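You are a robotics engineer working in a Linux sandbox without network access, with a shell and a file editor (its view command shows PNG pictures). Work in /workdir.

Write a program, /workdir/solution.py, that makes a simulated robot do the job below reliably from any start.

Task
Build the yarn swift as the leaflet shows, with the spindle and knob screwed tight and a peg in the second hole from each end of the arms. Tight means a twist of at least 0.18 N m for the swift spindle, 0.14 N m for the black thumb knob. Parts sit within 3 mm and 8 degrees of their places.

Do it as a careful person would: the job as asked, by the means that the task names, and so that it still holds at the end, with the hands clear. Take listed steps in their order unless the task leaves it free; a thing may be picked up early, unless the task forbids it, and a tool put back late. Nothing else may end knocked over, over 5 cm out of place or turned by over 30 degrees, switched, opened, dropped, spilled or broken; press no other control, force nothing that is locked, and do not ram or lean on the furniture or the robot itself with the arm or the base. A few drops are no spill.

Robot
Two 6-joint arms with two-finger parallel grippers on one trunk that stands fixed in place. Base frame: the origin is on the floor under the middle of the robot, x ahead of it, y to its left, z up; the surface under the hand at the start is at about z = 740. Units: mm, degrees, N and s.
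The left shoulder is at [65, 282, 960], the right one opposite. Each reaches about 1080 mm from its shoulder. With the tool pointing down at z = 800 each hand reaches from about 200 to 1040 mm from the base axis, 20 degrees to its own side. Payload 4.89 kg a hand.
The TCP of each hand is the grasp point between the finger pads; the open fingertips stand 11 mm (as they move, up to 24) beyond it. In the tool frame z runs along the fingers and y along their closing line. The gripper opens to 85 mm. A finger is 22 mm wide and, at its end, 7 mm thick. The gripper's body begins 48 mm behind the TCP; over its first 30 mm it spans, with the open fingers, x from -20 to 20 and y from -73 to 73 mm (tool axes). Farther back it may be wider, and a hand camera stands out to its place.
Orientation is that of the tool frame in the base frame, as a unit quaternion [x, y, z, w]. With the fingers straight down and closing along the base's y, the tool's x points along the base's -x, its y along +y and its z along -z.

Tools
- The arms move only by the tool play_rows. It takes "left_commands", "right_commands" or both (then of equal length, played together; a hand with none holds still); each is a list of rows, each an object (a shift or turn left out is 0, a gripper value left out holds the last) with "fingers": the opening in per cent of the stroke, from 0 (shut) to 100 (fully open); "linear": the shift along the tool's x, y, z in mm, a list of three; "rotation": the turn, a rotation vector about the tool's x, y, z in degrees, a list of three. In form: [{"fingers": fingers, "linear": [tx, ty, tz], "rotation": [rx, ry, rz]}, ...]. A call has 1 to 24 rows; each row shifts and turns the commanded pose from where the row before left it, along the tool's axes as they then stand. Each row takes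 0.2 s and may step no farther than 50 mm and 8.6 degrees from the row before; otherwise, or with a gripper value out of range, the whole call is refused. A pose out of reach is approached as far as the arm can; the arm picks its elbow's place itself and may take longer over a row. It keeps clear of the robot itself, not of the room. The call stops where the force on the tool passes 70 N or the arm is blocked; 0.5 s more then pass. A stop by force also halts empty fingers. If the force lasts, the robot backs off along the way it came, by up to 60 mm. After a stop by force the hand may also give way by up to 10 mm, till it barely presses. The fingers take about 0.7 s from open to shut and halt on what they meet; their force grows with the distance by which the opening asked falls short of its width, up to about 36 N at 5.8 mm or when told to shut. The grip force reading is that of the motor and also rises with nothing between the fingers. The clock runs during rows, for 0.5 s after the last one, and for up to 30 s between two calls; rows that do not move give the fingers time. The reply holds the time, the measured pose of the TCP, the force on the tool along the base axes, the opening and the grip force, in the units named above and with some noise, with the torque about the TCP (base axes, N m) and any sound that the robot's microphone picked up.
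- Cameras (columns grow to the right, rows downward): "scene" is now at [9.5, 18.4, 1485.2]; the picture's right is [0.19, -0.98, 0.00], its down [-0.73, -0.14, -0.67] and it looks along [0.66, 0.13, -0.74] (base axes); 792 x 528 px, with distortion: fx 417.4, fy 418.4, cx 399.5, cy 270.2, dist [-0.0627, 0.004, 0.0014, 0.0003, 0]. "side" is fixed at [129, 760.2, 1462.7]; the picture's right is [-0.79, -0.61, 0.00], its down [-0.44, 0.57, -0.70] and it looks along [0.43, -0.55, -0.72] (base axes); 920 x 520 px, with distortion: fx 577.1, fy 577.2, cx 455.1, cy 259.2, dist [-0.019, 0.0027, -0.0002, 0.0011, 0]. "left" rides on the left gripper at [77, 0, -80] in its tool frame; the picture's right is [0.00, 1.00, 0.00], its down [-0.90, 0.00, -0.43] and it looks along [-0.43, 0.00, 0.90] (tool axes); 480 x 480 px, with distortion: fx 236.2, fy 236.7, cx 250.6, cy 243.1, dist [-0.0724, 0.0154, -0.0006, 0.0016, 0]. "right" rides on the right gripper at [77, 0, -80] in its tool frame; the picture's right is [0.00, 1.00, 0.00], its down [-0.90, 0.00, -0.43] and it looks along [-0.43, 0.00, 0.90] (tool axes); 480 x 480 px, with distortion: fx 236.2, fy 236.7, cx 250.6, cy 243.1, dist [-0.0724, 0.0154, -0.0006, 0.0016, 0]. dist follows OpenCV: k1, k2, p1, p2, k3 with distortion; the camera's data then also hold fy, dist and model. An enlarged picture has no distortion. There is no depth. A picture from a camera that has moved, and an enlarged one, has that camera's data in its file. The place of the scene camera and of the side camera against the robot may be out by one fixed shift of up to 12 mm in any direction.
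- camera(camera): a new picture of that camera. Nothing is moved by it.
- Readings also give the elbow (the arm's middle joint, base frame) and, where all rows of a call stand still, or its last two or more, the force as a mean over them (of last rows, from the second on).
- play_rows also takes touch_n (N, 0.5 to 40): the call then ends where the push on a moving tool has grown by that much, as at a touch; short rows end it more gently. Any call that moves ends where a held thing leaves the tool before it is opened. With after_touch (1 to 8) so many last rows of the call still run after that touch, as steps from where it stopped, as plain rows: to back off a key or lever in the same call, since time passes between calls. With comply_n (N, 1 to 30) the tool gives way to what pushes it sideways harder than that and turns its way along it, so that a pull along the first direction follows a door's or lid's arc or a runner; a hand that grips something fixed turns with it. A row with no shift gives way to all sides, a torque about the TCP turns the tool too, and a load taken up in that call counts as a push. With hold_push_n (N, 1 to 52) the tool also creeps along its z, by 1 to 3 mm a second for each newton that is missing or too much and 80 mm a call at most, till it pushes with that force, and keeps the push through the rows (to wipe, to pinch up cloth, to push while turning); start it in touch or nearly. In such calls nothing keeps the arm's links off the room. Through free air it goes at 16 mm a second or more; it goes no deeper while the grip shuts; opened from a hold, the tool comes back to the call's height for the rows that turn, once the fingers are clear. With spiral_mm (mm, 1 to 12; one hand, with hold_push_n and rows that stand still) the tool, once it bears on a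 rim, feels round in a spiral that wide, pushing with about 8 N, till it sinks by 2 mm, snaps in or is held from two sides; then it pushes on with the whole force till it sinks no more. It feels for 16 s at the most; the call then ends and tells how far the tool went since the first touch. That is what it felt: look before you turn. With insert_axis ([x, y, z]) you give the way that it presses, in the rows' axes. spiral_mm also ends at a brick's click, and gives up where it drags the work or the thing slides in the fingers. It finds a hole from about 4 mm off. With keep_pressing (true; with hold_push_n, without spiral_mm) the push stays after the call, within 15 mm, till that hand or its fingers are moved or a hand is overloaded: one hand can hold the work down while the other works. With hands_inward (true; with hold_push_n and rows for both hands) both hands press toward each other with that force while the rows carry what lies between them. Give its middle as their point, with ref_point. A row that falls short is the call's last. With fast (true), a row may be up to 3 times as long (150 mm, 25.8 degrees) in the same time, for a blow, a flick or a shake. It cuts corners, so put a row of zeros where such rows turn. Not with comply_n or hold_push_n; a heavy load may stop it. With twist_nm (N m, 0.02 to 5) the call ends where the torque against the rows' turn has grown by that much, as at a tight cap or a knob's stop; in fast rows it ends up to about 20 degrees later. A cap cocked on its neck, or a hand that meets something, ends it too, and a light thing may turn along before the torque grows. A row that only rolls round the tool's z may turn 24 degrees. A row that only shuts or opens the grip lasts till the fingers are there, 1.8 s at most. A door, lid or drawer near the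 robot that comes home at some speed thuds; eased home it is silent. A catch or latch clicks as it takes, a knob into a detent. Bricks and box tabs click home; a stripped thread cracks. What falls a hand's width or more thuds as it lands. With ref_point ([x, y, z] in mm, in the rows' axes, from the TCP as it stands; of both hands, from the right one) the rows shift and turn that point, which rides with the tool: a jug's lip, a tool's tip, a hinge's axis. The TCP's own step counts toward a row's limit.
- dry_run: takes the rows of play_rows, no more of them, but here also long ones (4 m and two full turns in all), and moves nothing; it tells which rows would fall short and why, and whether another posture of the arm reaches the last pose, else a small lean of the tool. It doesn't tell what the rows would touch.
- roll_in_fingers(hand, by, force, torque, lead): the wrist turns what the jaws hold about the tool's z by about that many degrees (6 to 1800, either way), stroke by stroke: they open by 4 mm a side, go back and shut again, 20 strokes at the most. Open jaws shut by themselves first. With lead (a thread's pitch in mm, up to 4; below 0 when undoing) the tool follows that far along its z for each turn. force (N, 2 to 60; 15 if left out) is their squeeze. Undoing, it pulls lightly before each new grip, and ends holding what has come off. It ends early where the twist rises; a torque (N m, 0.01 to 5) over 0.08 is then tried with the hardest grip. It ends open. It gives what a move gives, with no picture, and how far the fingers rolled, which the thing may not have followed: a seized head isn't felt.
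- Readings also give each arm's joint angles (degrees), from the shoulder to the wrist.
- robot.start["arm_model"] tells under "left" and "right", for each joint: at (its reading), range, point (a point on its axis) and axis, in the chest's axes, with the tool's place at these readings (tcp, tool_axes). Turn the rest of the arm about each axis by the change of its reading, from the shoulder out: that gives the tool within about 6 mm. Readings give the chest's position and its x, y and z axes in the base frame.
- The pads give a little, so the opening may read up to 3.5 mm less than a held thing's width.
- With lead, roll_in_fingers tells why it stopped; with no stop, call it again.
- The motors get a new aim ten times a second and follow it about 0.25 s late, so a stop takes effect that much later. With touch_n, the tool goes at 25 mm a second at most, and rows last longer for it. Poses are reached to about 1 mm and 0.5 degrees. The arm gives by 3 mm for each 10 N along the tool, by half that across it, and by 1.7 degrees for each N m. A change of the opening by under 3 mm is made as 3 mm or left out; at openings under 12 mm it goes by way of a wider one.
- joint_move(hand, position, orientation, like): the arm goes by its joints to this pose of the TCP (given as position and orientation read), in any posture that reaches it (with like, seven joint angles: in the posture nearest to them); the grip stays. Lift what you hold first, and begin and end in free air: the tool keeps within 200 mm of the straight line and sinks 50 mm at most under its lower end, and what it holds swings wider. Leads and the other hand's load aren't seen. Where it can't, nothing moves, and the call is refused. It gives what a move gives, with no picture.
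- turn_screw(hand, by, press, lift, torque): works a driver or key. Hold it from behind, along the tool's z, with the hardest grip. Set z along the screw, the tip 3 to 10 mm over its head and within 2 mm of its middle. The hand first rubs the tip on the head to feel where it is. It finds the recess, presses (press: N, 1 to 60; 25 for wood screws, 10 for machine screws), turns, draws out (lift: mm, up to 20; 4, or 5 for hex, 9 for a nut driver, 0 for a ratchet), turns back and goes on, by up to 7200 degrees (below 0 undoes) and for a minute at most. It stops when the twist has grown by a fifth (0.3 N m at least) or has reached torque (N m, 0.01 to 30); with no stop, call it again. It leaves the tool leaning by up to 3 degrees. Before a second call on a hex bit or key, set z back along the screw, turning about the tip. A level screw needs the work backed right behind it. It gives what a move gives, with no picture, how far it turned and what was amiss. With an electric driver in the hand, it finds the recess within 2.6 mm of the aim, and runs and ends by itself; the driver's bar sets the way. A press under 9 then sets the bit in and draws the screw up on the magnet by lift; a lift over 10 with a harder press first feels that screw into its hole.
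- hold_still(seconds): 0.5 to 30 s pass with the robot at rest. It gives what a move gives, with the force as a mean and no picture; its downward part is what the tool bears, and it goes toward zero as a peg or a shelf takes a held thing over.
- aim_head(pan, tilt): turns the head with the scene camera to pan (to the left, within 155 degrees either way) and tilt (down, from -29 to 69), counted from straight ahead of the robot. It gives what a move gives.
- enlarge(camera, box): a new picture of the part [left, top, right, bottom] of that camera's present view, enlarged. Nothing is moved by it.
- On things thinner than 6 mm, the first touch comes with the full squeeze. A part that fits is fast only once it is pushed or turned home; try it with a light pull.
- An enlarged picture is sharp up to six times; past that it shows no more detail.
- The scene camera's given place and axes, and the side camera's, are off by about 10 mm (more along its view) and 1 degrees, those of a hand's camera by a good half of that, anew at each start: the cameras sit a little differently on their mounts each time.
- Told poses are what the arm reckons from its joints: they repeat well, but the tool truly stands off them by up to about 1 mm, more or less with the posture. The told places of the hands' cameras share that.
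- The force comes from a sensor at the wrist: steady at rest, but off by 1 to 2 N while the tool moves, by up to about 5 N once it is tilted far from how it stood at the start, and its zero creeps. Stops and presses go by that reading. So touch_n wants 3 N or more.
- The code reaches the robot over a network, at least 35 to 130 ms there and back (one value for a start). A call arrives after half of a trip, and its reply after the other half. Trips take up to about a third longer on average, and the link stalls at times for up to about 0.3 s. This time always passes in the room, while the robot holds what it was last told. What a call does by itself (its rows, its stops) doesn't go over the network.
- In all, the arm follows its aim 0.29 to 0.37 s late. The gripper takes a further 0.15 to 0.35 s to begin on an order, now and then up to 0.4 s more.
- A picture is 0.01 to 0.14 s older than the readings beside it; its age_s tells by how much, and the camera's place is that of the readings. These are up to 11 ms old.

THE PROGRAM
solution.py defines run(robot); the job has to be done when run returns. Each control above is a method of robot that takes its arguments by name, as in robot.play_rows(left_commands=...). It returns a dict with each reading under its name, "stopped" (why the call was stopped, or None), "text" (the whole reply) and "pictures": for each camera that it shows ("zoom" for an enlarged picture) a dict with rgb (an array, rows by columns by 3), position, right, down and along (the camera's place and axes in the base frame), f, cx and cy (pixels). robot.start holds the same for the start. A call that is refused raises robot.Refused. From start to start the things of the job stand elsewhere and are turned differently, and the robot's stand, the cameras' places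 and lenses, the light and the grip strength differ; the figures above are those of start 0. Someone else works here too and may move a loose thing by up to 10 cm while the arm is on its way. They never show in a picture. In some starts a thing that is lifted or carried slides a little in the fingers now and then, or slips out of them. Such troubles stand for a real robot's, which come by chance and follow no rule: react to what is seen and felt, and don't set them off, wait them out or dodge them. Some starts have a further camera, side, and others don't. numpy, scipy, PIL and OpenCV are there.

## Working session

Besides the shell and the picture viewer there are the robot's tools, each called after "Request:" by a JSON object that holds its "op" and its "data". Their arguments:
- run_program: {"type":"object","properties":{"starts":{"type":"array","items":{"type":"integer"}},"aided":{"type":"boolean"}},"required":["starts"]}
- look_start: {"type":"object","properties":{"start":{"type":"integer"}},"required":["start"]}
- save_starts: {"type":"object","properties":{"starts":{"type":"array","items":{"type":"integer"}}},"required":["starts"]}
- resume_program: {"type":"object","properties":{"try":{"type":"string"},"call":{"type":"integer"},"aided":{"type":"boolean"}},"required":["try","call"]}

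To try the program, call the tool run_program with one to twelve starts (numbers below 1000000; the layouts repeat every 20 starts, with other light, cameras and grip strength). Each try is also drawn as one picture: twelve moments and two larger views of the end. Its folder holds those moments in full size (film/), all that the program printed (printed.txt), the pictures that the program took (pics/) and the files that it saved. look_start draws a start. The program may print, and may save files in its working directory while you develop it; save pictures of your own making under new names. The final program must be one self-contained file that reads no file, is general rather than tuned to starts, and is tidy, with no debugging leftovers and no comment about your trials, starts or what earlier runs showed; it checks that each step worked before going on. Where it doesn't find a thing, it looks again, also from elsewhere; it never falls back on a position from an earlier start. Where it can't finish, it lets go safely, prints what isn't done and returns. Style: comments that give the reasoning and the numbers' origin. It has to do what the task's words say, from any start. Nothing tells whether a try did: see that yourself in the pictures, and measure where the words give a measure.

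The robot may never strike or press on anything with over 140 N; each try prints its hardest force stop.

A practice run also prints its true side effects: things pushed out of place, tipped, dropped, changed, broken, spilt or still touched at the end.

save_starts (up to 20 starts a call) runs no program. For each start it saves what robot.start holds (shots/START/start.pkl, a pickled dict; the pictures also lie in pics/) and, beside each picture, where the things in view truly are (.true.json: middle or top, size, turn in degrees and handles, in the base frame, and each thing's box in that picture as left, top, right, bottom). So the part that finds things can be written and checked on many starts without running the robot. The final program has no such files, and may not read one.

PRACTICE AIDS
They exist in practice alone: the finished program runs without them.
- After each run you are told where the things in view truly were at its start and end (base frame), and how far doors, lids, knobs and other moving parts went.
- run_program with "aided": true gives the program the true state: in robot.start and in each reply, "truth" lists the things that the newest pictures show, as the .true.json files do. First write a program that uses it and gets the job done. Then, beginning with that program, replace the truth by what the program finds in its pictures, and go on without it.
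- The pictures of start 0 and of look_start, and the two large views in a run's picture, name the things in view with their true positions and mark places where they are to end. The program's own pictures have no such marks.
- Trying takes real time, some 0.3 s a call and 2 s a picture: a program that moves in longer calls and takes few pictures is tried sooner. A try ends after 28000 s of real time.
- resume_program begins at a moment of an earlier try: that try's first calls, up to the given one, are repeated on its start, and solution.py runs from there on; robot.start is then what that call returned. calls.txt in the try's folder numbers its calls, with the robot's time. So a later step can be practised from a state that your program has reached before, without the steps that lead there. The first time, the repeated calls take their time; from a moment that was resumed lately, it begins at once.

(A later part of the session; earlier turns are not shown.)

View /workdir/runs/022_start3/film.png

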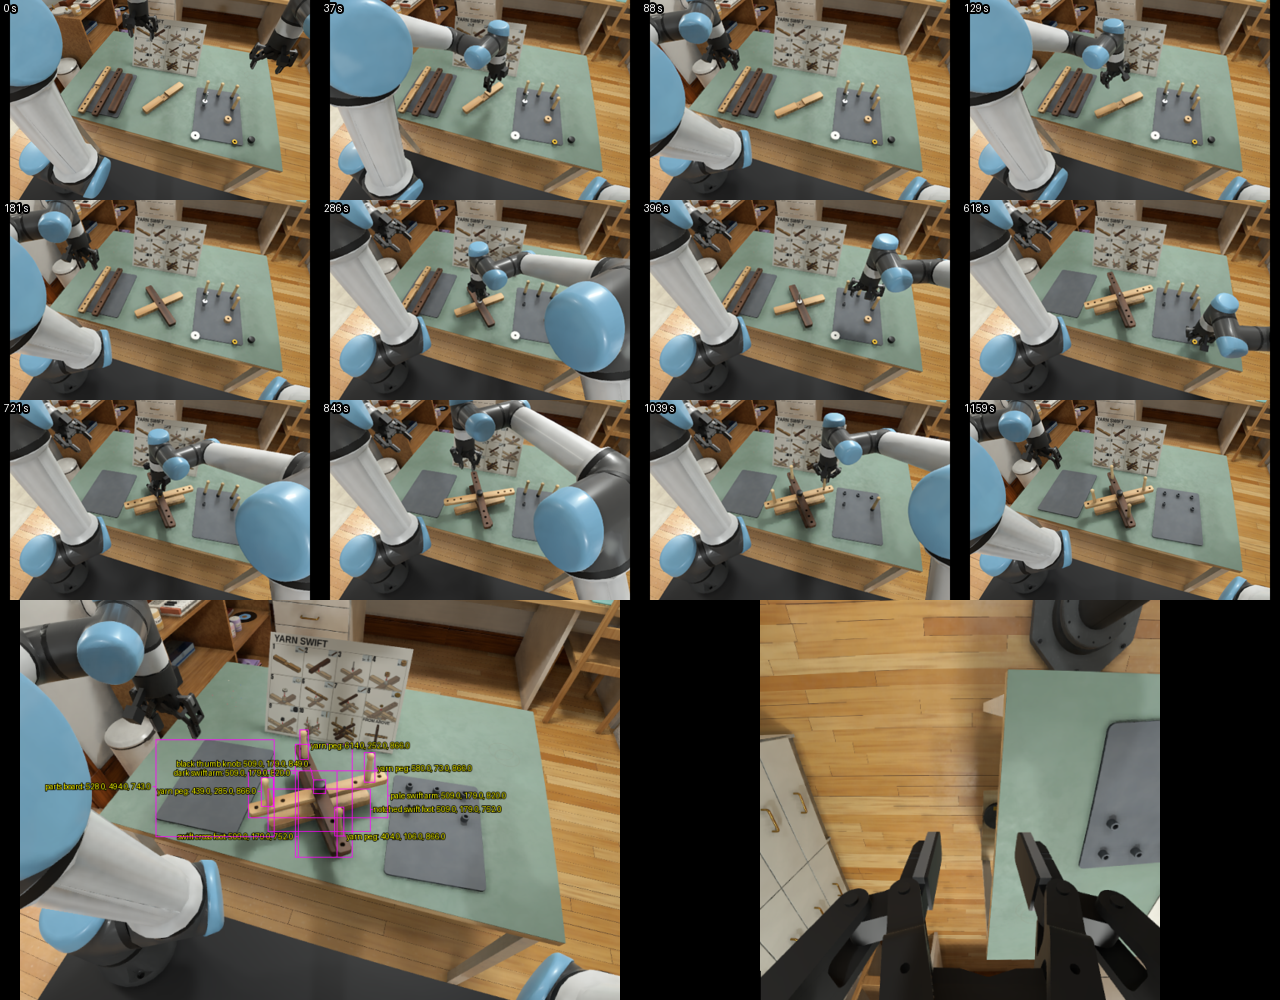

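```bash
cd /workdir && cp -r src src_v3 && grep -E ">>>|mount|yaws|site|STOPPED|TEXT|real" runs/022_start3/log.txt | cut -c1-220; echo; grep -E ">>>|mount|yaws|site|STOPPED|TEXT|real" runs/022_start11/log.txt | cut -c1-220
```

```text
  36.6 c31   mount left [5.34, 5.46, 6.79, -0.05, -0.02, 0.09] [565.5 173.1 746. ] tilt 0.0 yaw -31.9
  50.1 c41   site [510. 182. 740.]
 111.5 c85   mount right [-4.28, -0.09, 4.27, -0.31, -0.6, -0.19] [510.5 181.1 740. ] tilt 0.0 yaw -45.4
 134.8 c101   mount left [4.67, 5.25, 6.32, -0.13, 0.13, 0.15] [510.8 181.5 740. ] tilt 0.0 yaw -45.3
 134.8 c101 >>> done: lay the notched foot
 178.5 c135 >>> done: fit the cross foot
 383.9 c247   yaws [('notched', -55.0), ('pale', 3.0), ('spindle', -101.0), ('knob', -13.0)]
 387.8 c251 >>> the spindle is tight at 0.37 N m
 387.8 c251 >>> done: screw in the spindle
 435.4 c287 >>> done: slide on the spacer
 470.1 c315 >>> the nylon ring stopped 47 mm short; trying again
 490.2 c332 >>> done: slide on the nylon ring
 545.7 c369 >>> done: slide on the pale arm
 593.5 c404 >>> done: fit the dark arm
 640.1 c438 >>> done: slide on the washer
 839.0 c546   yaws [('notched', -55.0), ('pale', -62.0), ('spindle', -108.0), ('knob', 27.0)]
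 842.8 c550 >>> the thumb knob is tight at 0.30 N m
 842.8 c550 >>> done: screw on the knob
 910.2 c600 >>> the peg rubs in its hole; trying again
1048.2 c703 >>> the peg rubs in its hole; trying again
1148.5 c785 >>> done: set the four pegs
1158.6 c791 real 1320.368770122528 cpu 47.99042912

  37.7 c31   mount left [5.4, -4.76, -10.85, 0.06, -0.21, 0.67] [725.  231.8 740. ] tilt 0.0 yaw -2.8
  51.6 c41   site [670. 138. 740.]
 120.4 c87   mount right [2.3, 0.21, -4.06, -0.53, -0.17, -0.25] [671.  137.2 740. ] tilt 0.0 yaw -45.3
 144.0 c103   mount left [5.99, -5.09, -11.87, -0.08, -0.33, 0.55] [670.3 138.3 740. ] tilt 0.0 yaw -45.1
 144.0 c103 >>> done: lay the notched foot
 180.4 c128 >>> the cross foot stopped 17 mm short; trying again
 205.2 c147 >>> done: fit the cross foot
 432.2 c269   yaws [('notched', -58.0), ('pale', 6.0), ('spindle', 116.0), ('knob', -3.0)]
 435.2 c273 >>> the spindle is tight at 0.33 N m
 435.2 c273 >>> done: screw in the spindle
 483.5 c308 >>> done: slide on the spacer
 529.3 c343 >>> done: slide on the nylon ring
 587.9 c380 >>> done: slide on the pale arm
 630.7 c411 >>> done: fit the dark arm
 686.4 c448 >>> done: slide on the washer
 899.8 c564   yaws [('notched', -58.0), ('pale', -67.0), ('spindle', 107.0), ('knob', 108.0)]
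 902.8 c568 >>> the thumb knob is tight at 0.32 N m
 902.8 c568 >>> done: screw on the knob
1168.6 c767 >>> done: set the four pegs
1179.3 c773 real 1363.4248914718628 cpu 45.828015939000004
```

```bash
cd /workdir && awk '$1>=436 && $1<=491' runs/022_start3/log.txt | grep -v spot | cut -c1-200; echo ------; awk '$1>=144 && $1<=206' runs/022_start11/log.txt | grep -v spot | cut -c1-200
```

```text
 439.5 c290   survey#36 right [ 559.5 -162.5 1070.3]
 443.9 c294   fit#37 inspect nylon ring q 0.82 [382.2 -31.5 747.2] tilt 0.4 yaw 0.0 d [ 0.9 -0.6  4.4] | ERR [ 0.2 -0.5  1.7] tilt 0
 443.9 c294   grasp right nylon ring [382.2 -31.5 746. ] tilt 0.0 yaw 0.0 tool yaw 0 lean 0 open 58 clear 50.6
 447.1 c297   fit#38 pick nylon ring q 0.85 [382.9 -31.4 746. ] tilt 0.0 yaw 0.0 d [0.8 0.  0. ] | ERR [ 0.9 -0.4  0.5] tilt 0
 455.2 c303   shut w 41.5 [383.2 -30.5 769.7]
 460.9 c307   fit#39 measure_grip nylon ring q 0.58 [555.  180.7 875.9] tilt 0.8 yaw -0.3 d [-0.3  0.8  1.3] | ERR [ 1.  -0.3  0.4] tilt 0
 460.9 c307   held [ 0.5 -0.3 22.4] axis [0.8 1. ]
 460.9 c308   fit#40 check spacer q 0.50 [509.6 180.2 780. ] tilt 0.0 yaw 0.0 d [-0.1 -0.   0. ] | ERR [0.6 0.2 0. ] tilt 0
 460.9 c309   fit#41 aim rod's tip q 0.53 [509.4 180.4 850. ] tilt 0.0 yaw 0.0 d [-0.1  0.3  0. ] | ERR [ 0.4 -0.6]
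 467.3 c314        land off [0.3 0.6 0. ]
 470.1 c315        r {'touch_n': 5} STOP p [510.3 181.  871.8] yaw 0.1 F [ 0.1 -0.2  0.3] Tz 0.02 w 41.5
 470.1 c315        lower 844.0 off [0.1 0.6 5.4] STOP [ 0.1 -0.2  0.3]
 470.1 c315 >>> the nylon ring stopped 47 mm short; trying again
 471.8 c316        lower 864.0 off [0.4 0.8 0.3]  [ 0.3  0.2 -0.1]
 472.9 c318   fit#42 measure_grip nylon ring q 0.59 [554.9 179.5 874.2] tilt 0.4 yaw -0.6 d [ 0.2  0.4 -0.5] | ERR [ 0.9 -0.5  0.7] tilt 1
 472.9 c318   held [ 0.3  0.1 22.9] axis [0.8 0.8]
 472.9 c319   fit#43 check spacer q 0.51 [509.6 180.3 780. ] tilt 0.0 yaw 0.0 d [0.  0.2 0. ] | ERR [0.6 0.3 0. ] tilt 0
 472.9 c320   fit#44 aim rod's tip q 0.53 [509.4 180.6 850. ] tilt 0.0 yaw 0.0 d [-0.1  0.2  0. ] | ERR [ 0.4 -0.4]
 475.8 c322        land off [-0.2  0.1 -0.2]
 478.9 c323        lower 844.0 off [-0.1 -0.3  0.5]  [ 0.3 -0.1  0.4]
 481.6 c324        lower 806.0 off [0.1 0.5 0.4]  [ 0.2 -0.1  0.4]
 483.3 c325        lower 802.0 off [0.3 0.4 0.3]  [ 0.5 -0.2  2. ]
 490.2 c332   fit#45 is_seated nylon ring q 0.58 [509.4 180.7 802.3] tilt 0.0 yaw 0.0 d [-0.1  0.4 -2.7] | ERR [ 0.4 -0.3  0.8] tilt 0
 490.2 c332 >>> done: slide on the nylon ring
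------
 144.0 c103   mount left [5.99, -5.09, -11.87, -0.08, -0.33, 0.55] [670.3 138.3 740. ] tilt 0.0 yaw -45.1
 144.0 c103 >>> done: lay the notched foot
 148.9 c106   survey#12 left [ 750.9  494.8 1137.6]
 153.9 c110   fit#13 inspect cross foot q 0.80 [758.  366.4 746.1] tilt 5.8 yaw -22.8 d [0.2 2.8 1.1] | ERR [-1.1  0.2  1. ] tilt 4 dyaw 0.2
 153.9 c110   grasp left cross foot [758.  366.4 746.1] tilt 5.8 yaw -22.8 tool yaw -23 lean 6 open 52 clear 47.6
 157.2 c113   fit#14 pick cross foot q 0.86 [758.3 366.8 746.1] tilt 5.8 yaw -22.8 d [0.3 0.4 0. ] | ERR [-0.8  0.6  1. ] tilt 4 dyaw 0.2
 164.8 c117   shut w 40.0 [790.7 350.6 771. ]
 169.2 c120   fit#15 measure_grip cross foot q 0.65 [630.6 177.9 788.4] tilt 0.9 yaw 45.1 d [-0.7  0.3 -0.5] | ERR [-1.4  0.  -0.6] tilt 1 dyaw 0.1
 169.2 c120   held [35.7  0.6 26.6] axis [-0.7  0.7]
 169.2 c121   fit#16 check notched foot q 0.61 [670.5 138.  740. ] tilt 0.0 yaw -45.0 d [ 0.2 -0.3  0. ] | ERR [-0.5  1.   0. ] tilt 0 dyaw 0.0
 175.7 c126        land off [-0.3 -0.2  0.2]
 178.9 c127        lower 758.0 off [-0.   0.2  0.2]  [-0.8  0.6 -1.5]
 180.4 c128        l {'touch_n': 5} STOP p [696.4 162.8 784.2] yaw 44.8 F [-0.5  0.1 -1.7] Tz -0.01 w 40.0
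 180.4 c128        lower 744.0 off [ 0.   0.4 13.4] STOP [-0.5  0.1 -1.7]
 180.4 c128 >>> the cross foot stopped 17 mm short; trying again
 182.6 c129        lower 778.0 off [ 0.4 -0.7 -0.1]  [-0.5  0.7 -1.6]
 184.7 c132   fit#17 measure_grip cross foot q 0.60 [633.2 178.2 784.6] tilt 3.8 yaw 44.8 d [ 1.   0.3 -3.8] | ERR [-0.4  0.7 -0.4] tilt 5 dyaw -0.2
 184.7 c132   held [34.9  0.1 30.4] axis [3.  0.8]
 184.7 c133   fit#18 check notched foot q 0.62 [670.6 137.8 740. ] tilt 0.0 yaw -44.9 d [ 0.1 -0.2  0. ] | ERR [-0.4  0.8  0. ] tilt 0 dyaw 0.1
 191.2 c138        land off [ 0.1 -0.4  0.7]
 194.6 c139        lower 758.0 off [ 0.3 -0.5  0.5]  [-0.4 -0.2 -1.9]
 197.9 c140        lower 744.0 off [0.3 0.1 0.2]  [-0.4  0.4 -2. ]
 199.7 c141        lower 740.0 off [0.5 0.1 1.1]  [0.1 0.2 0.1]
 205.2 c147   fit#19 is_seated cross foot q 0.78 [671.2 138.4 740.6] tilt 2.4 yaw 45.4 d [ 0.6  0.6 -2.4] | ERR [-0.5  0.   0.6] tilt 0 dyaw 0.4
 205.2 c147 >>> done: fit the cross foot
```

```bash
cd /workdir && awk '$1>=843' runs/022_start3/log.txt | grep -v spot | cut -c1-170 | grep -v "^.\{12,22\} r {} " | head -190
```

```text
 845.2 c552   fit#77 check dark arm q 0.42 [509.2 178.8 811. ] tilt 0.0 yaw 27.7 d [ 0.  -0.2  0. ] | ERR [ 0.2 -0.2  0. ] tilt 0 dyaw -0.3
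 846.4 c554   fit#78 check pale arm q 0.61 [509.3 178.6 811. ] tilt 0.0 yaw -62.5 d [ 0.1 -0.2  0. ] | ERR [ 0.3 -0.4  0. ] tilt 0 dyaw -0.5
 854.1 c558   shut w 34.0 [410.9 127.7 839.7]
 860.6 c563   fit#79 check dark arm q 0.53 [509.4 177.9 811. ] tilt 0.0 yaw 35.3 d [ 0.1 -0.6  0. ] | ERR [ 0.4 -1.1  0. ] tilt 0 dyaw -0.7
 861.8 c565   fit#80 check pale arm q 0.62 [509.5 178.1 811. ] tilt 0.0 yaw -55.8 d [0.1 0.1 0. ] | ERR [ 0.5 -0.9  0. ] tilt 0 dyaw 0.2
 866.7 c568   survey#81 right [ 559.  -119.  1069.6]
 871.4 c572   fit#82 inspect peg q 0.78 [652.8 -40.9 748.9] tilt 0.0 yaw 0.0 d [-0.1  0.9  1.9] | ERR [-0.2  0.1  1.9] tilt 0
 871.4 c572   grasp right peg [652.8 -40.9 747. ] tilt 0.0 yaw 0.0 tool yaw -0 lean 0 open 33.5 clear 9.2
 875.5 c575   fit#83 pick peg q 0.91 [653.9 -40.6 747. ] tilt 0.0 yaw 0.0 d [1.1 0.4 0. ] | ERR [0.9 0.4 0. ] tilt 0
 883.6 c579   shut w 15.6 [653.5 -41.3 817.4]
 889.3 c583   fit#84 measure_grip peg q 0.55 [613.8 250.8 851.9] tilt 2.2 yaw 50.2 d [-0.7 -1.3 -0.5] | ERR [ 1.2  1.1 -1.2] tilt 1
 889.3 c583   held [ 1.5  0.3 70.9] axis [-2.2 -0.4]
 889.3 c584   fit#85 aim peg hole q 0.73 [613.6 252.8 829. ] tilt 0.0 yaw 0.0 d [-0.3  0.7  0. ] | ERR [ 1.1 -1.4]
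 889.3 c585   fit#86 watch peg hole q 0.73 [614.  252.7 829.4] tilt 0.0 yaw 0.0 d [ 0.4 -0.1  0.4] | ERR [ 1.4 -1.6]
 889.3 c585   fit#87 watch peg q 0.77 [613.8 250.9 853.1] tilt 0.7 yaw 50.2 d [0.1 0.1 1.2] | ERR [-0.6  0.1  0.1] tilt 1
 889.3 c585   held [ 1.4  0.3 69.7] axis [-0.7 -0.4]
 895.4 c590        land off [-0.2 -0.3 -0. ]
 897.3 c591        lower 829.0 off [-0.2 -0.4  0.1]  [ 0.  -0.4  0.5]
 898.8 c592        feel [ 0.2 -0.2  0.4]
 900.3 c593        lower 827.0 off [-0.4 -0.6  0.6]  [0.  0.1 0.3]
 901.9 c594        feel [-0.1  0.   0.5]
 903.2 c595        lower 825.7 off [-0.3 -0.4 -0.3]  [ 0.  -0.3  0.2]
 904.8 c596        feel [ 0.  -0.3  0.4]
 905.9 c597        lower 824.4 off [ 0.  -0.3 -0.1]  [ 0.1 -0.4  0.5]
 907.4 c598        feel [0.6 0.1 0.4]
 908.7 c599        lower 822.5 off [ 0.6 -0.4  0.2]  [-0.6 -0.5  0.3]
 910.2 c600        feel [-0.5 -0.1  0.5]
 910.2 c600 >>> the peg rubs in its hole; trying again
 913.3 c601        lower 831.0 off [ 0.3 -0.3 -0.5]  [ 0.1  0.  -0.1]
 914.8 c602        lower 843.0 off [ 0.4 -0.3 -0.4]  [-0.1  0.1  0. ]
 915.7 c604   fit#88 measure_grip peg q 0.56 [613.5 251.6 854. ] tilt 1.1 yaw 50.2 d [-0.  -0.6 -1.1] | ERR [ 1.   0.4 -0. ] tilt 1
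 915.7 c604   held [ 1.9 -0.1 70.8] axis [-1.9 -0.2]
 915.7 c605   fit#89 aim peg hole q 0.73 [614.2 252.6 829. ] tilt 0.0 yaw 0.0 d [0.2 0.5 0. ] | ERR [0.3 0.2]
 915.7 c606   fit#90 watch peg hole q 0.73 [614.4 252.5 829.5] tilt 0.0 yaw 0.0 d [ 0.2 -0.2  0.5] | ERR [0.5 0. ]
 915.7 c606   fit#91 watch peg q 0.77 [613.7 251.8 854.4] tilt 0.3 yaw 50.2 d [0.2 0.2 0.4] | ERR [ 0.5 -0.2  0.4] tilt 1
 915.7 c606   held [ 1.6 -0.1 70.3] axis [-0.7 -0.2]
 921.9 c611        land off [-0.5 -0.6  0.2]
 923.8 c612        lower 829.0 off [-0.4 -0.4  0. ]  [-0.2  0.2  0.7]
 925.3 c613        feel [0.  0.2 0.7]
 926.8 c614        lower 827.0 off [-0.3 -0.4  0. ]  [0.1 0.1 0.7]
 928.3 c615        feel [0.2 0.  0.5]
 929.2 c616        lower 825.7 off [-0.4 -0.4  0.3]  [ 0.4 -0.3  0.4]
 930.7 c617        feel [ 0.2 -0.1  0.5]
 932.1 c618        lower 824.4 off [-0.2 -0.4  0.5]  [0.1 0.  0.5]
 933.6 c619        feel [-0.1  0.1  0.4]
 935.1 c620        lower 822.5 off [-0.5 -0.4 -0.7]  [0.2 0.1 0.7]
 936.6 c621        feel [0.3 0.1 0.4]
 937.9 c622        lower 820.0 off [-0.3 -0.4  0.5]  [0.2 0.  0.6]
 939.4 c623        feel [ 0.3 -0.1  0.6]
 941.3 c624        lower 817.0 off [-0.5 -0.4 -0.4]  [ 0.  -0.1  0.6]
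 942.8 c625        feel [-0.1 -0.2  0.6]
 944.3 c626        lower 814.5 off [-0.5 -0.2  0.1]  [0.1 0.1 0.5]
 945.8 c627        feel [ 0.  -0.1  0.3]
 948.6 c630   fit#92 peg_is_in peg q 0.88 [614.2 251.9 813.5] tilt 0.1 yaw -0.0 d [ 0.1 -0.   0. ] | ERR [ 1.1 -1.1  0.5] tilt 0
 953.3 c633   survey#93 right [ 557.2 -158.4 1068.9]
 957.7 c637   fit#94 inspect peg q 0.86 [ 658.5 -115.9  748.4] tilt 0.0 yaw 0.0 d [-0.3  1.1  1.4] | ERR [ 0.5 -0.9  1.4] tilt 0
 957.7 c637   grasp right peg [ 658.5 -115.9  747. ] tilt 0.0 yaw 0.0 tool yaw -0 lean 0 open 33.5 clear 9.1
 961.6 c640   fit#95 pick peg q 0.92 [ 659.6 -115.4  747. ] tilt 0.0 yaw 0.0 d [1.1 0.5 0. ] | ERR [ 1.6 -0.4  0. ] tilt 0
 969.5 c644   shut w 15.6 [ 659.8 -115.3  817.4]
 977.2 c649   fit#96 measure_grip peg q 0.51 [436.1 283.  854.9] tilt 0.7 yaw 0.6 d [-1.5 -0.2  0.7] | ERR [0.7 0.1 0.9] tilt 0
 977.2 c649   held [ 1.8 -0.3 69.7] axis [-0.7  0.3]
 977.2 c650   fit#97 aim peg hole q 0.76 [437.6 284.4 829. ] tilt 0.0 yaw 0.0 d [0.  0.5 0. ] | ERR [ 0.2 -0.7]
 977.2 c651   fit#98 watch peg hole q 0.78 [437.6 284.4 829.1] tilt 0.0 yaw 0.0 d [ 0.  -0.   0.1] | ERR [ 0.2 -0.7]
 977.2 c651   fit#99 watch peg q 0.71 [436.5 283.  854.4] tilt 0.2 yaw 0.6 d [ 0.4  0.  -0.5] | ERR [0.5 0.1 0.4] tilt 0
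 977.2 c651   held [ 1.4 -0.3 70.2] axis [-0.   0.3]
 983.2 c656        land off [ 0.1 -0.7  0.2]
 985.1 c657        lower 829.0 off [ 0.5 -0.7 -0.6]  [0.3 0.1 0.5]
 986.6 c658        feel [ 0.2 -0.1  0.5]
 988.0 c659        lower 827.0 off [ 0.6 -0.6  0.5]  [0.2 0.2 0.4]
 989.5 c660        feel [0.2 0.1 0.5]
 990.8 c661        lower 825.7 off [ 0.4 -0.4 -0.2]  [0.3 0.2 0.6]
 992.3 c662        feel [ 0.3 -0.1  0.5]
 993.4 c663        lower 824.4 off [ 0.3 -0.7 -0.1]  [0.2 0.  0.5]
 994.9 c664        feel [ 0.  -0.2  0.7]
 996.2 c665        lower 822.5 off [ 0.4 -0.5 -0.3]  [-0.2  0.   0.8]
 997.7 c666        feel [-0.2  0.1  0.4]
 999.2 c667        lower 820.0 off [ 0.2 -0.4 -0.2]  [0.  0.2 0.6]
1000.7 c668        feel [0.2 0.3 0.6]
1002.4 c669        lower 817.0 off [ 0.4 -0.7 -0.2]  [0.1 0.2 1. ]
1003.9 c670        feel [0.  0.  0.8]
1005.4 c671        lower 814.5 off [ 0.6 -0.5 -0.2]  [ 0.2 -0.1  0.7]
1006.9 c672        feel [0.2 0.1 0.9]
1009.7 c675   fit#100 peg_is_in peg q 0.75 [438.  283.9 813.2] tilt 0.1 yaw -0.0 d [ 0.4 -0.1  0.2] | ERR [-0.1 -1.1  0.2] tilt 0
1014.8 c678   survey#101 right [ 557.7 -195.1 1069.5]
1019.1 c682   fit#102 inspect peg q 0.87 [ 664.5 -190.5  748.3] tilt 0.0 yaw 0.0 d [-0.1  1.2  1.3] | ERR [ 0.5 -0.5  1.3] tilt 0
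1019.1 c682   grasp right peg [ 664.5 -190.5  747. ] tilt 0.0 yaw 0.0 tool yaw -0 lean 0 open 33.5 clear 39.0
1023.0 c685   fit#103 pick peg q 0.91 [ 665.4 -190.1  747. ] tilt 0.0 yaw 0.0 d [0.9 0.4 0. ] | ERR [ 1.4 -0.1  0. ] tilt 0
1030.8 c689   shut w 15.6 [ 665.4 -189.7  817. ]
1036.4 c693   fit#104 measure_grip peg q 0.42 [581.8  72.6 848.6] tilt 0.9 yaw 0.0 d [ 0.6 -0.  -3.1] | ERR [ 2.7 -0.4 -3.4] tilt 1
1036.4 c693   held [-0.7 -0.9 73.1] axis [-1.1  0.2]
1036.4 c694   fit#105 aim peg hole q 0.80 [582.3  73.  829. ] tilt 0.0 yaw 0.0 d [0.9 0.8 0. ] | ERR [1.7 0.1]
1036.4 c695   fit#106 watch peg hole q 0.67 [582.2  72.5 830.2] tilt 0.0 yaw 0.0 d [-0.  -0.4  1.2] | ERR [ 1.7 -0.3]
1036.4 c695   fit#107 watch peg q 0.71 [580.6  72.6 851.8] tilt 0.1 yaw 0.0 d [-1.2 -0.   3.2] | ERR [ 0.7 -0.5 -0.2] tilt 1
1036.4 c695   held [ 0.5 -0.9 69.9] axis [-0.2  0.2]
1039.1 c697        land off [ 0.2 -0.1 -0.1]
1041.0 c698        lower 829.0 off [-0.1 -0.4  0.3]  [ 0.3 -0.2  0.8]
1042.5 c699        feel [ 0.1 -0.1  0.7]
1044.1 c700        lower 827.0 off [-0.1 -0.  -0.5]  [0.1 0.3 1.2]
1045.6 c701        feel [-0.1  0.4  1.1]
1046.7 c702        lower 825.7 off [ 0.  -1.2  0.1]  [-0.7  1.4  1.3]
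1048.2 c703        feel [-0.5  1.   1.1]
1048.2 c703 >>> the peg rubs in its hole; trying again
1050.5 c704        lower 831.0 off [ 0.4 -1.5  0.3]  [0.6 0.3 0.4]
1051.8 c705        lower 843.0 off [ 0.1 -1.6 -0.2]  [0.4 0.2 0.3]
1052.8 c707   fit#108 measure_grip peg q 0.49 [581.2  73.  853.6] tilt 1.8 yaw -0.0 d [ 0.1  0.2 -0.6] | ERR [-0.1 -1.1 -0.4] tilt 1
1052.8 c707   held [ 0.4 -0.6 70.5] axis [ 1.4 -0.8]
1052.8 c708   fit#109 aim peg hole q 0.81 [581.2  72.7 829. ] tilt 0.0 yaw 0.0 d [-0.2  0.6  0. ] | ERR [ 0.7 -0.2]
1052.8 c709   fit#110 watch peg hole q 0.67 [581.5  72.4 830. ] tilt 0.0 yaw 0.0 d [ 0.3 -0.4  1. ] | ERR [ 0.9 -0.5]
1052.8 c709   fit#111 watch peg q 0.70 [580.8  73.  854.1] tilt 1.2 yaw -0.0 d [-0.4 -0.   0.5] | ERR [-0.  -1.1  0.1] tilt 1
1052.8 c709   held [ 0.8 -0.6 70. ] axis [-0.2 -0.8]
1058.8 c714        land off [-0.1 -0.1  0.1]
1060.8 c715        lower 829.0 off [ 0.  -0.3  0.5]  [0.1 0.2 0.8]
1062.3 c716        feel [0.2 0.1 1. ]
1063.8 c717        lower 827.0 off [-0.2 -0.1  0.1]  [0.3 0.3 0.7]
1065.3 c718        feel [0.2 0.3 0.8]
1066.6 c719        lower 825.7 off [-0.2 -0.4 -0.5]  [0.3 0.2 0.5]
1068.1 c720        feel [0.1 0.2 0.8]
1069.2 c721        lower 824.4 off [-0.2 -0.4  0.9]  [0.1 0.1 0.8]
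1070.7 c722        feel [0.1 0.3 0.4]
1072.0 c723        lower 822.5 off [ 0.  -0.2  0.6]  [0.4 0.4 0.5]
1073.5 c724        feel [0.1 0.3 0.5]
1075.2 c725        lower 820.0 off [-0.2 -0.2  0.4]  [ 0.1 -0.2  0.5]
1076.7 c726        feel [0.3 0.  0.7]
1078.4 c727        lower 817.0 off [ 0.1 -0.2 -0.5]  [0.  0.2 0.8]
1079.9 c728        feel [0.1 0.1 0.9]
1081.2 c729        lower 814.5 off [-0.2 -0.2  0.3]  [0.2 0.1 0.9]
1082.7 c730        feel [-0.1  0.4  0.7]
1085.6 c733   fit#112 peg_is_in peg q 0.83 [581.3  71.7 814.3] tilt 0.0 yaw 0.0 d [-0.4 -0.1  0.3] | ERR [ 0.4 -1.3  1.3] tilt 0
1089.6 c736   survey#113 right [ 481.4 -197.8 1070.2]
1093.1 c740   fit#114 inspect peg q 0.91 [ 584.8 -196.4  748.2] tilt 0.0 yaw 0.0 d [-0.4  1.6  1.2] | ERR [ 0.8 -0.4  1.2] tilt 0
1093.1 c740   grasp right peg [ 584.8 -196.4  747. ] tilt 0.0 yaw 0.0 tool yaw -0 lean 0 open 33.5 clear 54.0
1096.3 c743   fit#115 pick peg q 0.89 [ 585.5 -196.1  747. ] tilt 0.0 yaw 0.0 d [0.7 0.3 0. ] | ERR [ 1.5 -0.1  0. ] tilt 0
1103.9 c747   shut w 15.6 [ 585.3 -196.3  817.7]
1108.5 c750   fit#116 measure_grip peg q 0.53 [405.7 104.9 853. ] tilt 0.9 yaw -0.6 d [-0.7 -0.3 -0.3] | ERR [ 1.5  0.3 -0. ] tilt 0
1108.5 c750   held [ 0.4  0.1 71. ] axis [-0.8 -0. ]
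1108.5 c751   fit#117 aim peg hole q 0.64 [404.9 105.6 829. ] tilt 0.0 yaw 0.0 d [-0.2  1.6  0. ] | ERR [0.7 0. ]
1108.5 c752   fit#118 watch peg hole q 0.29 [407.2 105.3 829.9] tilt 0.0 yaw 0.0 d [ 2.4 -0.3  0.9] | ERR [ 3.1 -0.3]
1108.5 c752   fit#119 watch peg q 0.66 [405.9 104.9 852.3] tilt 0.5 yaw -0.6 d [ 0.1 -0.  -0.7] | ERR [-0.4  0.3 -0.7] tilt 0
1108.5 c752   held [ 0.2  0.1 71.7] axis [ 0.3 -0. ]
1114.7 c757        land off [-0.3  0.4 -0.2]
1116.8 c758        lower 829.0 off [-0.1  0.   0.1]  [ 0.1 -0.1  0.6]
1118.3 c759        feel [-0.1  0.   0.7]
1119.8 c760        lower 827.0 off [-0.3  0.3 -0.1]  [0.2 0.1 0.6]
1121.4 c761        feel [ 0.2 -0.1  0.6]
1122.5 c762        lower 825.7 off [-0.   0.2 -0.6]  [0.3 0.  0.3]
1124.0 c763        feel [0.3 0.1 0.3]
1125.1 c764        lower 824.4 off [-0.3  0.2 -0.1]  [0.1 0.1 0.6]
1126.6 c765        feel [0.2 0.2 0.4]
1127.9 c766        lower 822.5 off [-0.2  0.4  0.7]  [0.2 0.1 0.6]
1129.4 c767        feel [0.3 0.1 0.7]
1131.1 c768        lower 820.0 off [-0.3  0.2  0.1]  [-0.1  0.2  0.8]
1132.6 c769        feel [-0.1  0.1  0.8]
1134.3 c770        lower 817.0 off [-0.1  0.  -0.5]  [-0.3  0.1  0.8]
1135.8 c771        feel [-0.2  0.2  0.6]
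1137.1 c772        lower 814.5 off [-0.3  0.1  0.3]  [0.2 0.  0.9]
1138.6 c773        feel [0.  0.  0.7]
1141.4 c776   fit#120 peg_is_in peg q 0.79 [404.2 103.9 813.3] tilt 0.1 yaw -0.0 d [-1.2  0.2 -0.7] | ERR [ 0.1 -2.1  0.3] tilt 0
1143.2 c778   fit#121 check dark arm q 0.45 [509.7 178.6 811. ] tilt 0.0 yaw 34.6 d [0.2 0.5 0. ] | ERR [ 0.7 -0.4  0. ] tilt 0 dyaw -0.4
1144.3 c780   fit#122 check pale arm q 0.44 [509.7 178.3 811. ] tilt 0.0 yaw -56.3 d [ 0.  -0.3  0. ] | ERR [ 0.7 -0.7  0. ] tilt 0 dyaw -0.3
1148.5 c782   fit#123 peg_is_in peg q 0.88 [614.9 250.8 813.6] tilt 0.1 yaw -0.0 d [-0.5  0.2 -0.4] | ERR [ 0.8 -1.2  0.6] tilt 0
1148.5 c783   fit#124 peg_is_in peg q 0.77 [438.8 284.6 813.6] tilt 0.1 yaw -0.0 d [-0.2  0.2 -0.4] | ERR [-0.3 -0.4  0.6] tilt 0
1148.5 c784   fit#125 peg_is_in peg q 0.82 [581.2  71.4 814.2] tilt 0.1 yaw -0.0 d [ 0.2 -0.1  0.2] | ERR [ 1.1 -1.6  1.2] tilt 0
1148.5 c785   fit#126 peg_is_in peg q 0.80 [404.5 105.4 813.7] tilt 0.1 yaw -0.0 d [-0.2  0.1 -0.3] | ERR [ 0.4 -0.6  0.7] tilt 0
1148.5 c785 >>> done: set the four pegs
1158.6 c791 real 1320.368770122528 cpu 47.99042912
```

```bash
cd /workdir && ls runs/022_start3 runs/022_start3/film | head -50; ls runs/022_start3/pics | tail -5; du -sh runs; df -h /workdir | tail -1; tail -3 runs/022_start3/calls.txt | cut -c1-300
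```

```text
runs/022_start3:
calls.txt
film
film.png
fits00.pkl
log.txt
pics
printed.txt
solution.py

runs/022_start3/film:
00_0s.png
01_37s.png
02_88s.png
03_129s.png
04_181s.png
05_286s.png
06_396s.png
07_618s.png
08_721s.png
09_843s.png
10_1039s.png
11_1159s.png
842_zoom.png
843_zoom.json
843_zoom.png
844_zoom.json
844_zoom.png
919M	runs
/dev/vda        252G  2.5G   79G   3% /
789 1153.6 s play_rows
790 1154.5 s play_rows
791 1158.6 s play_rows
```

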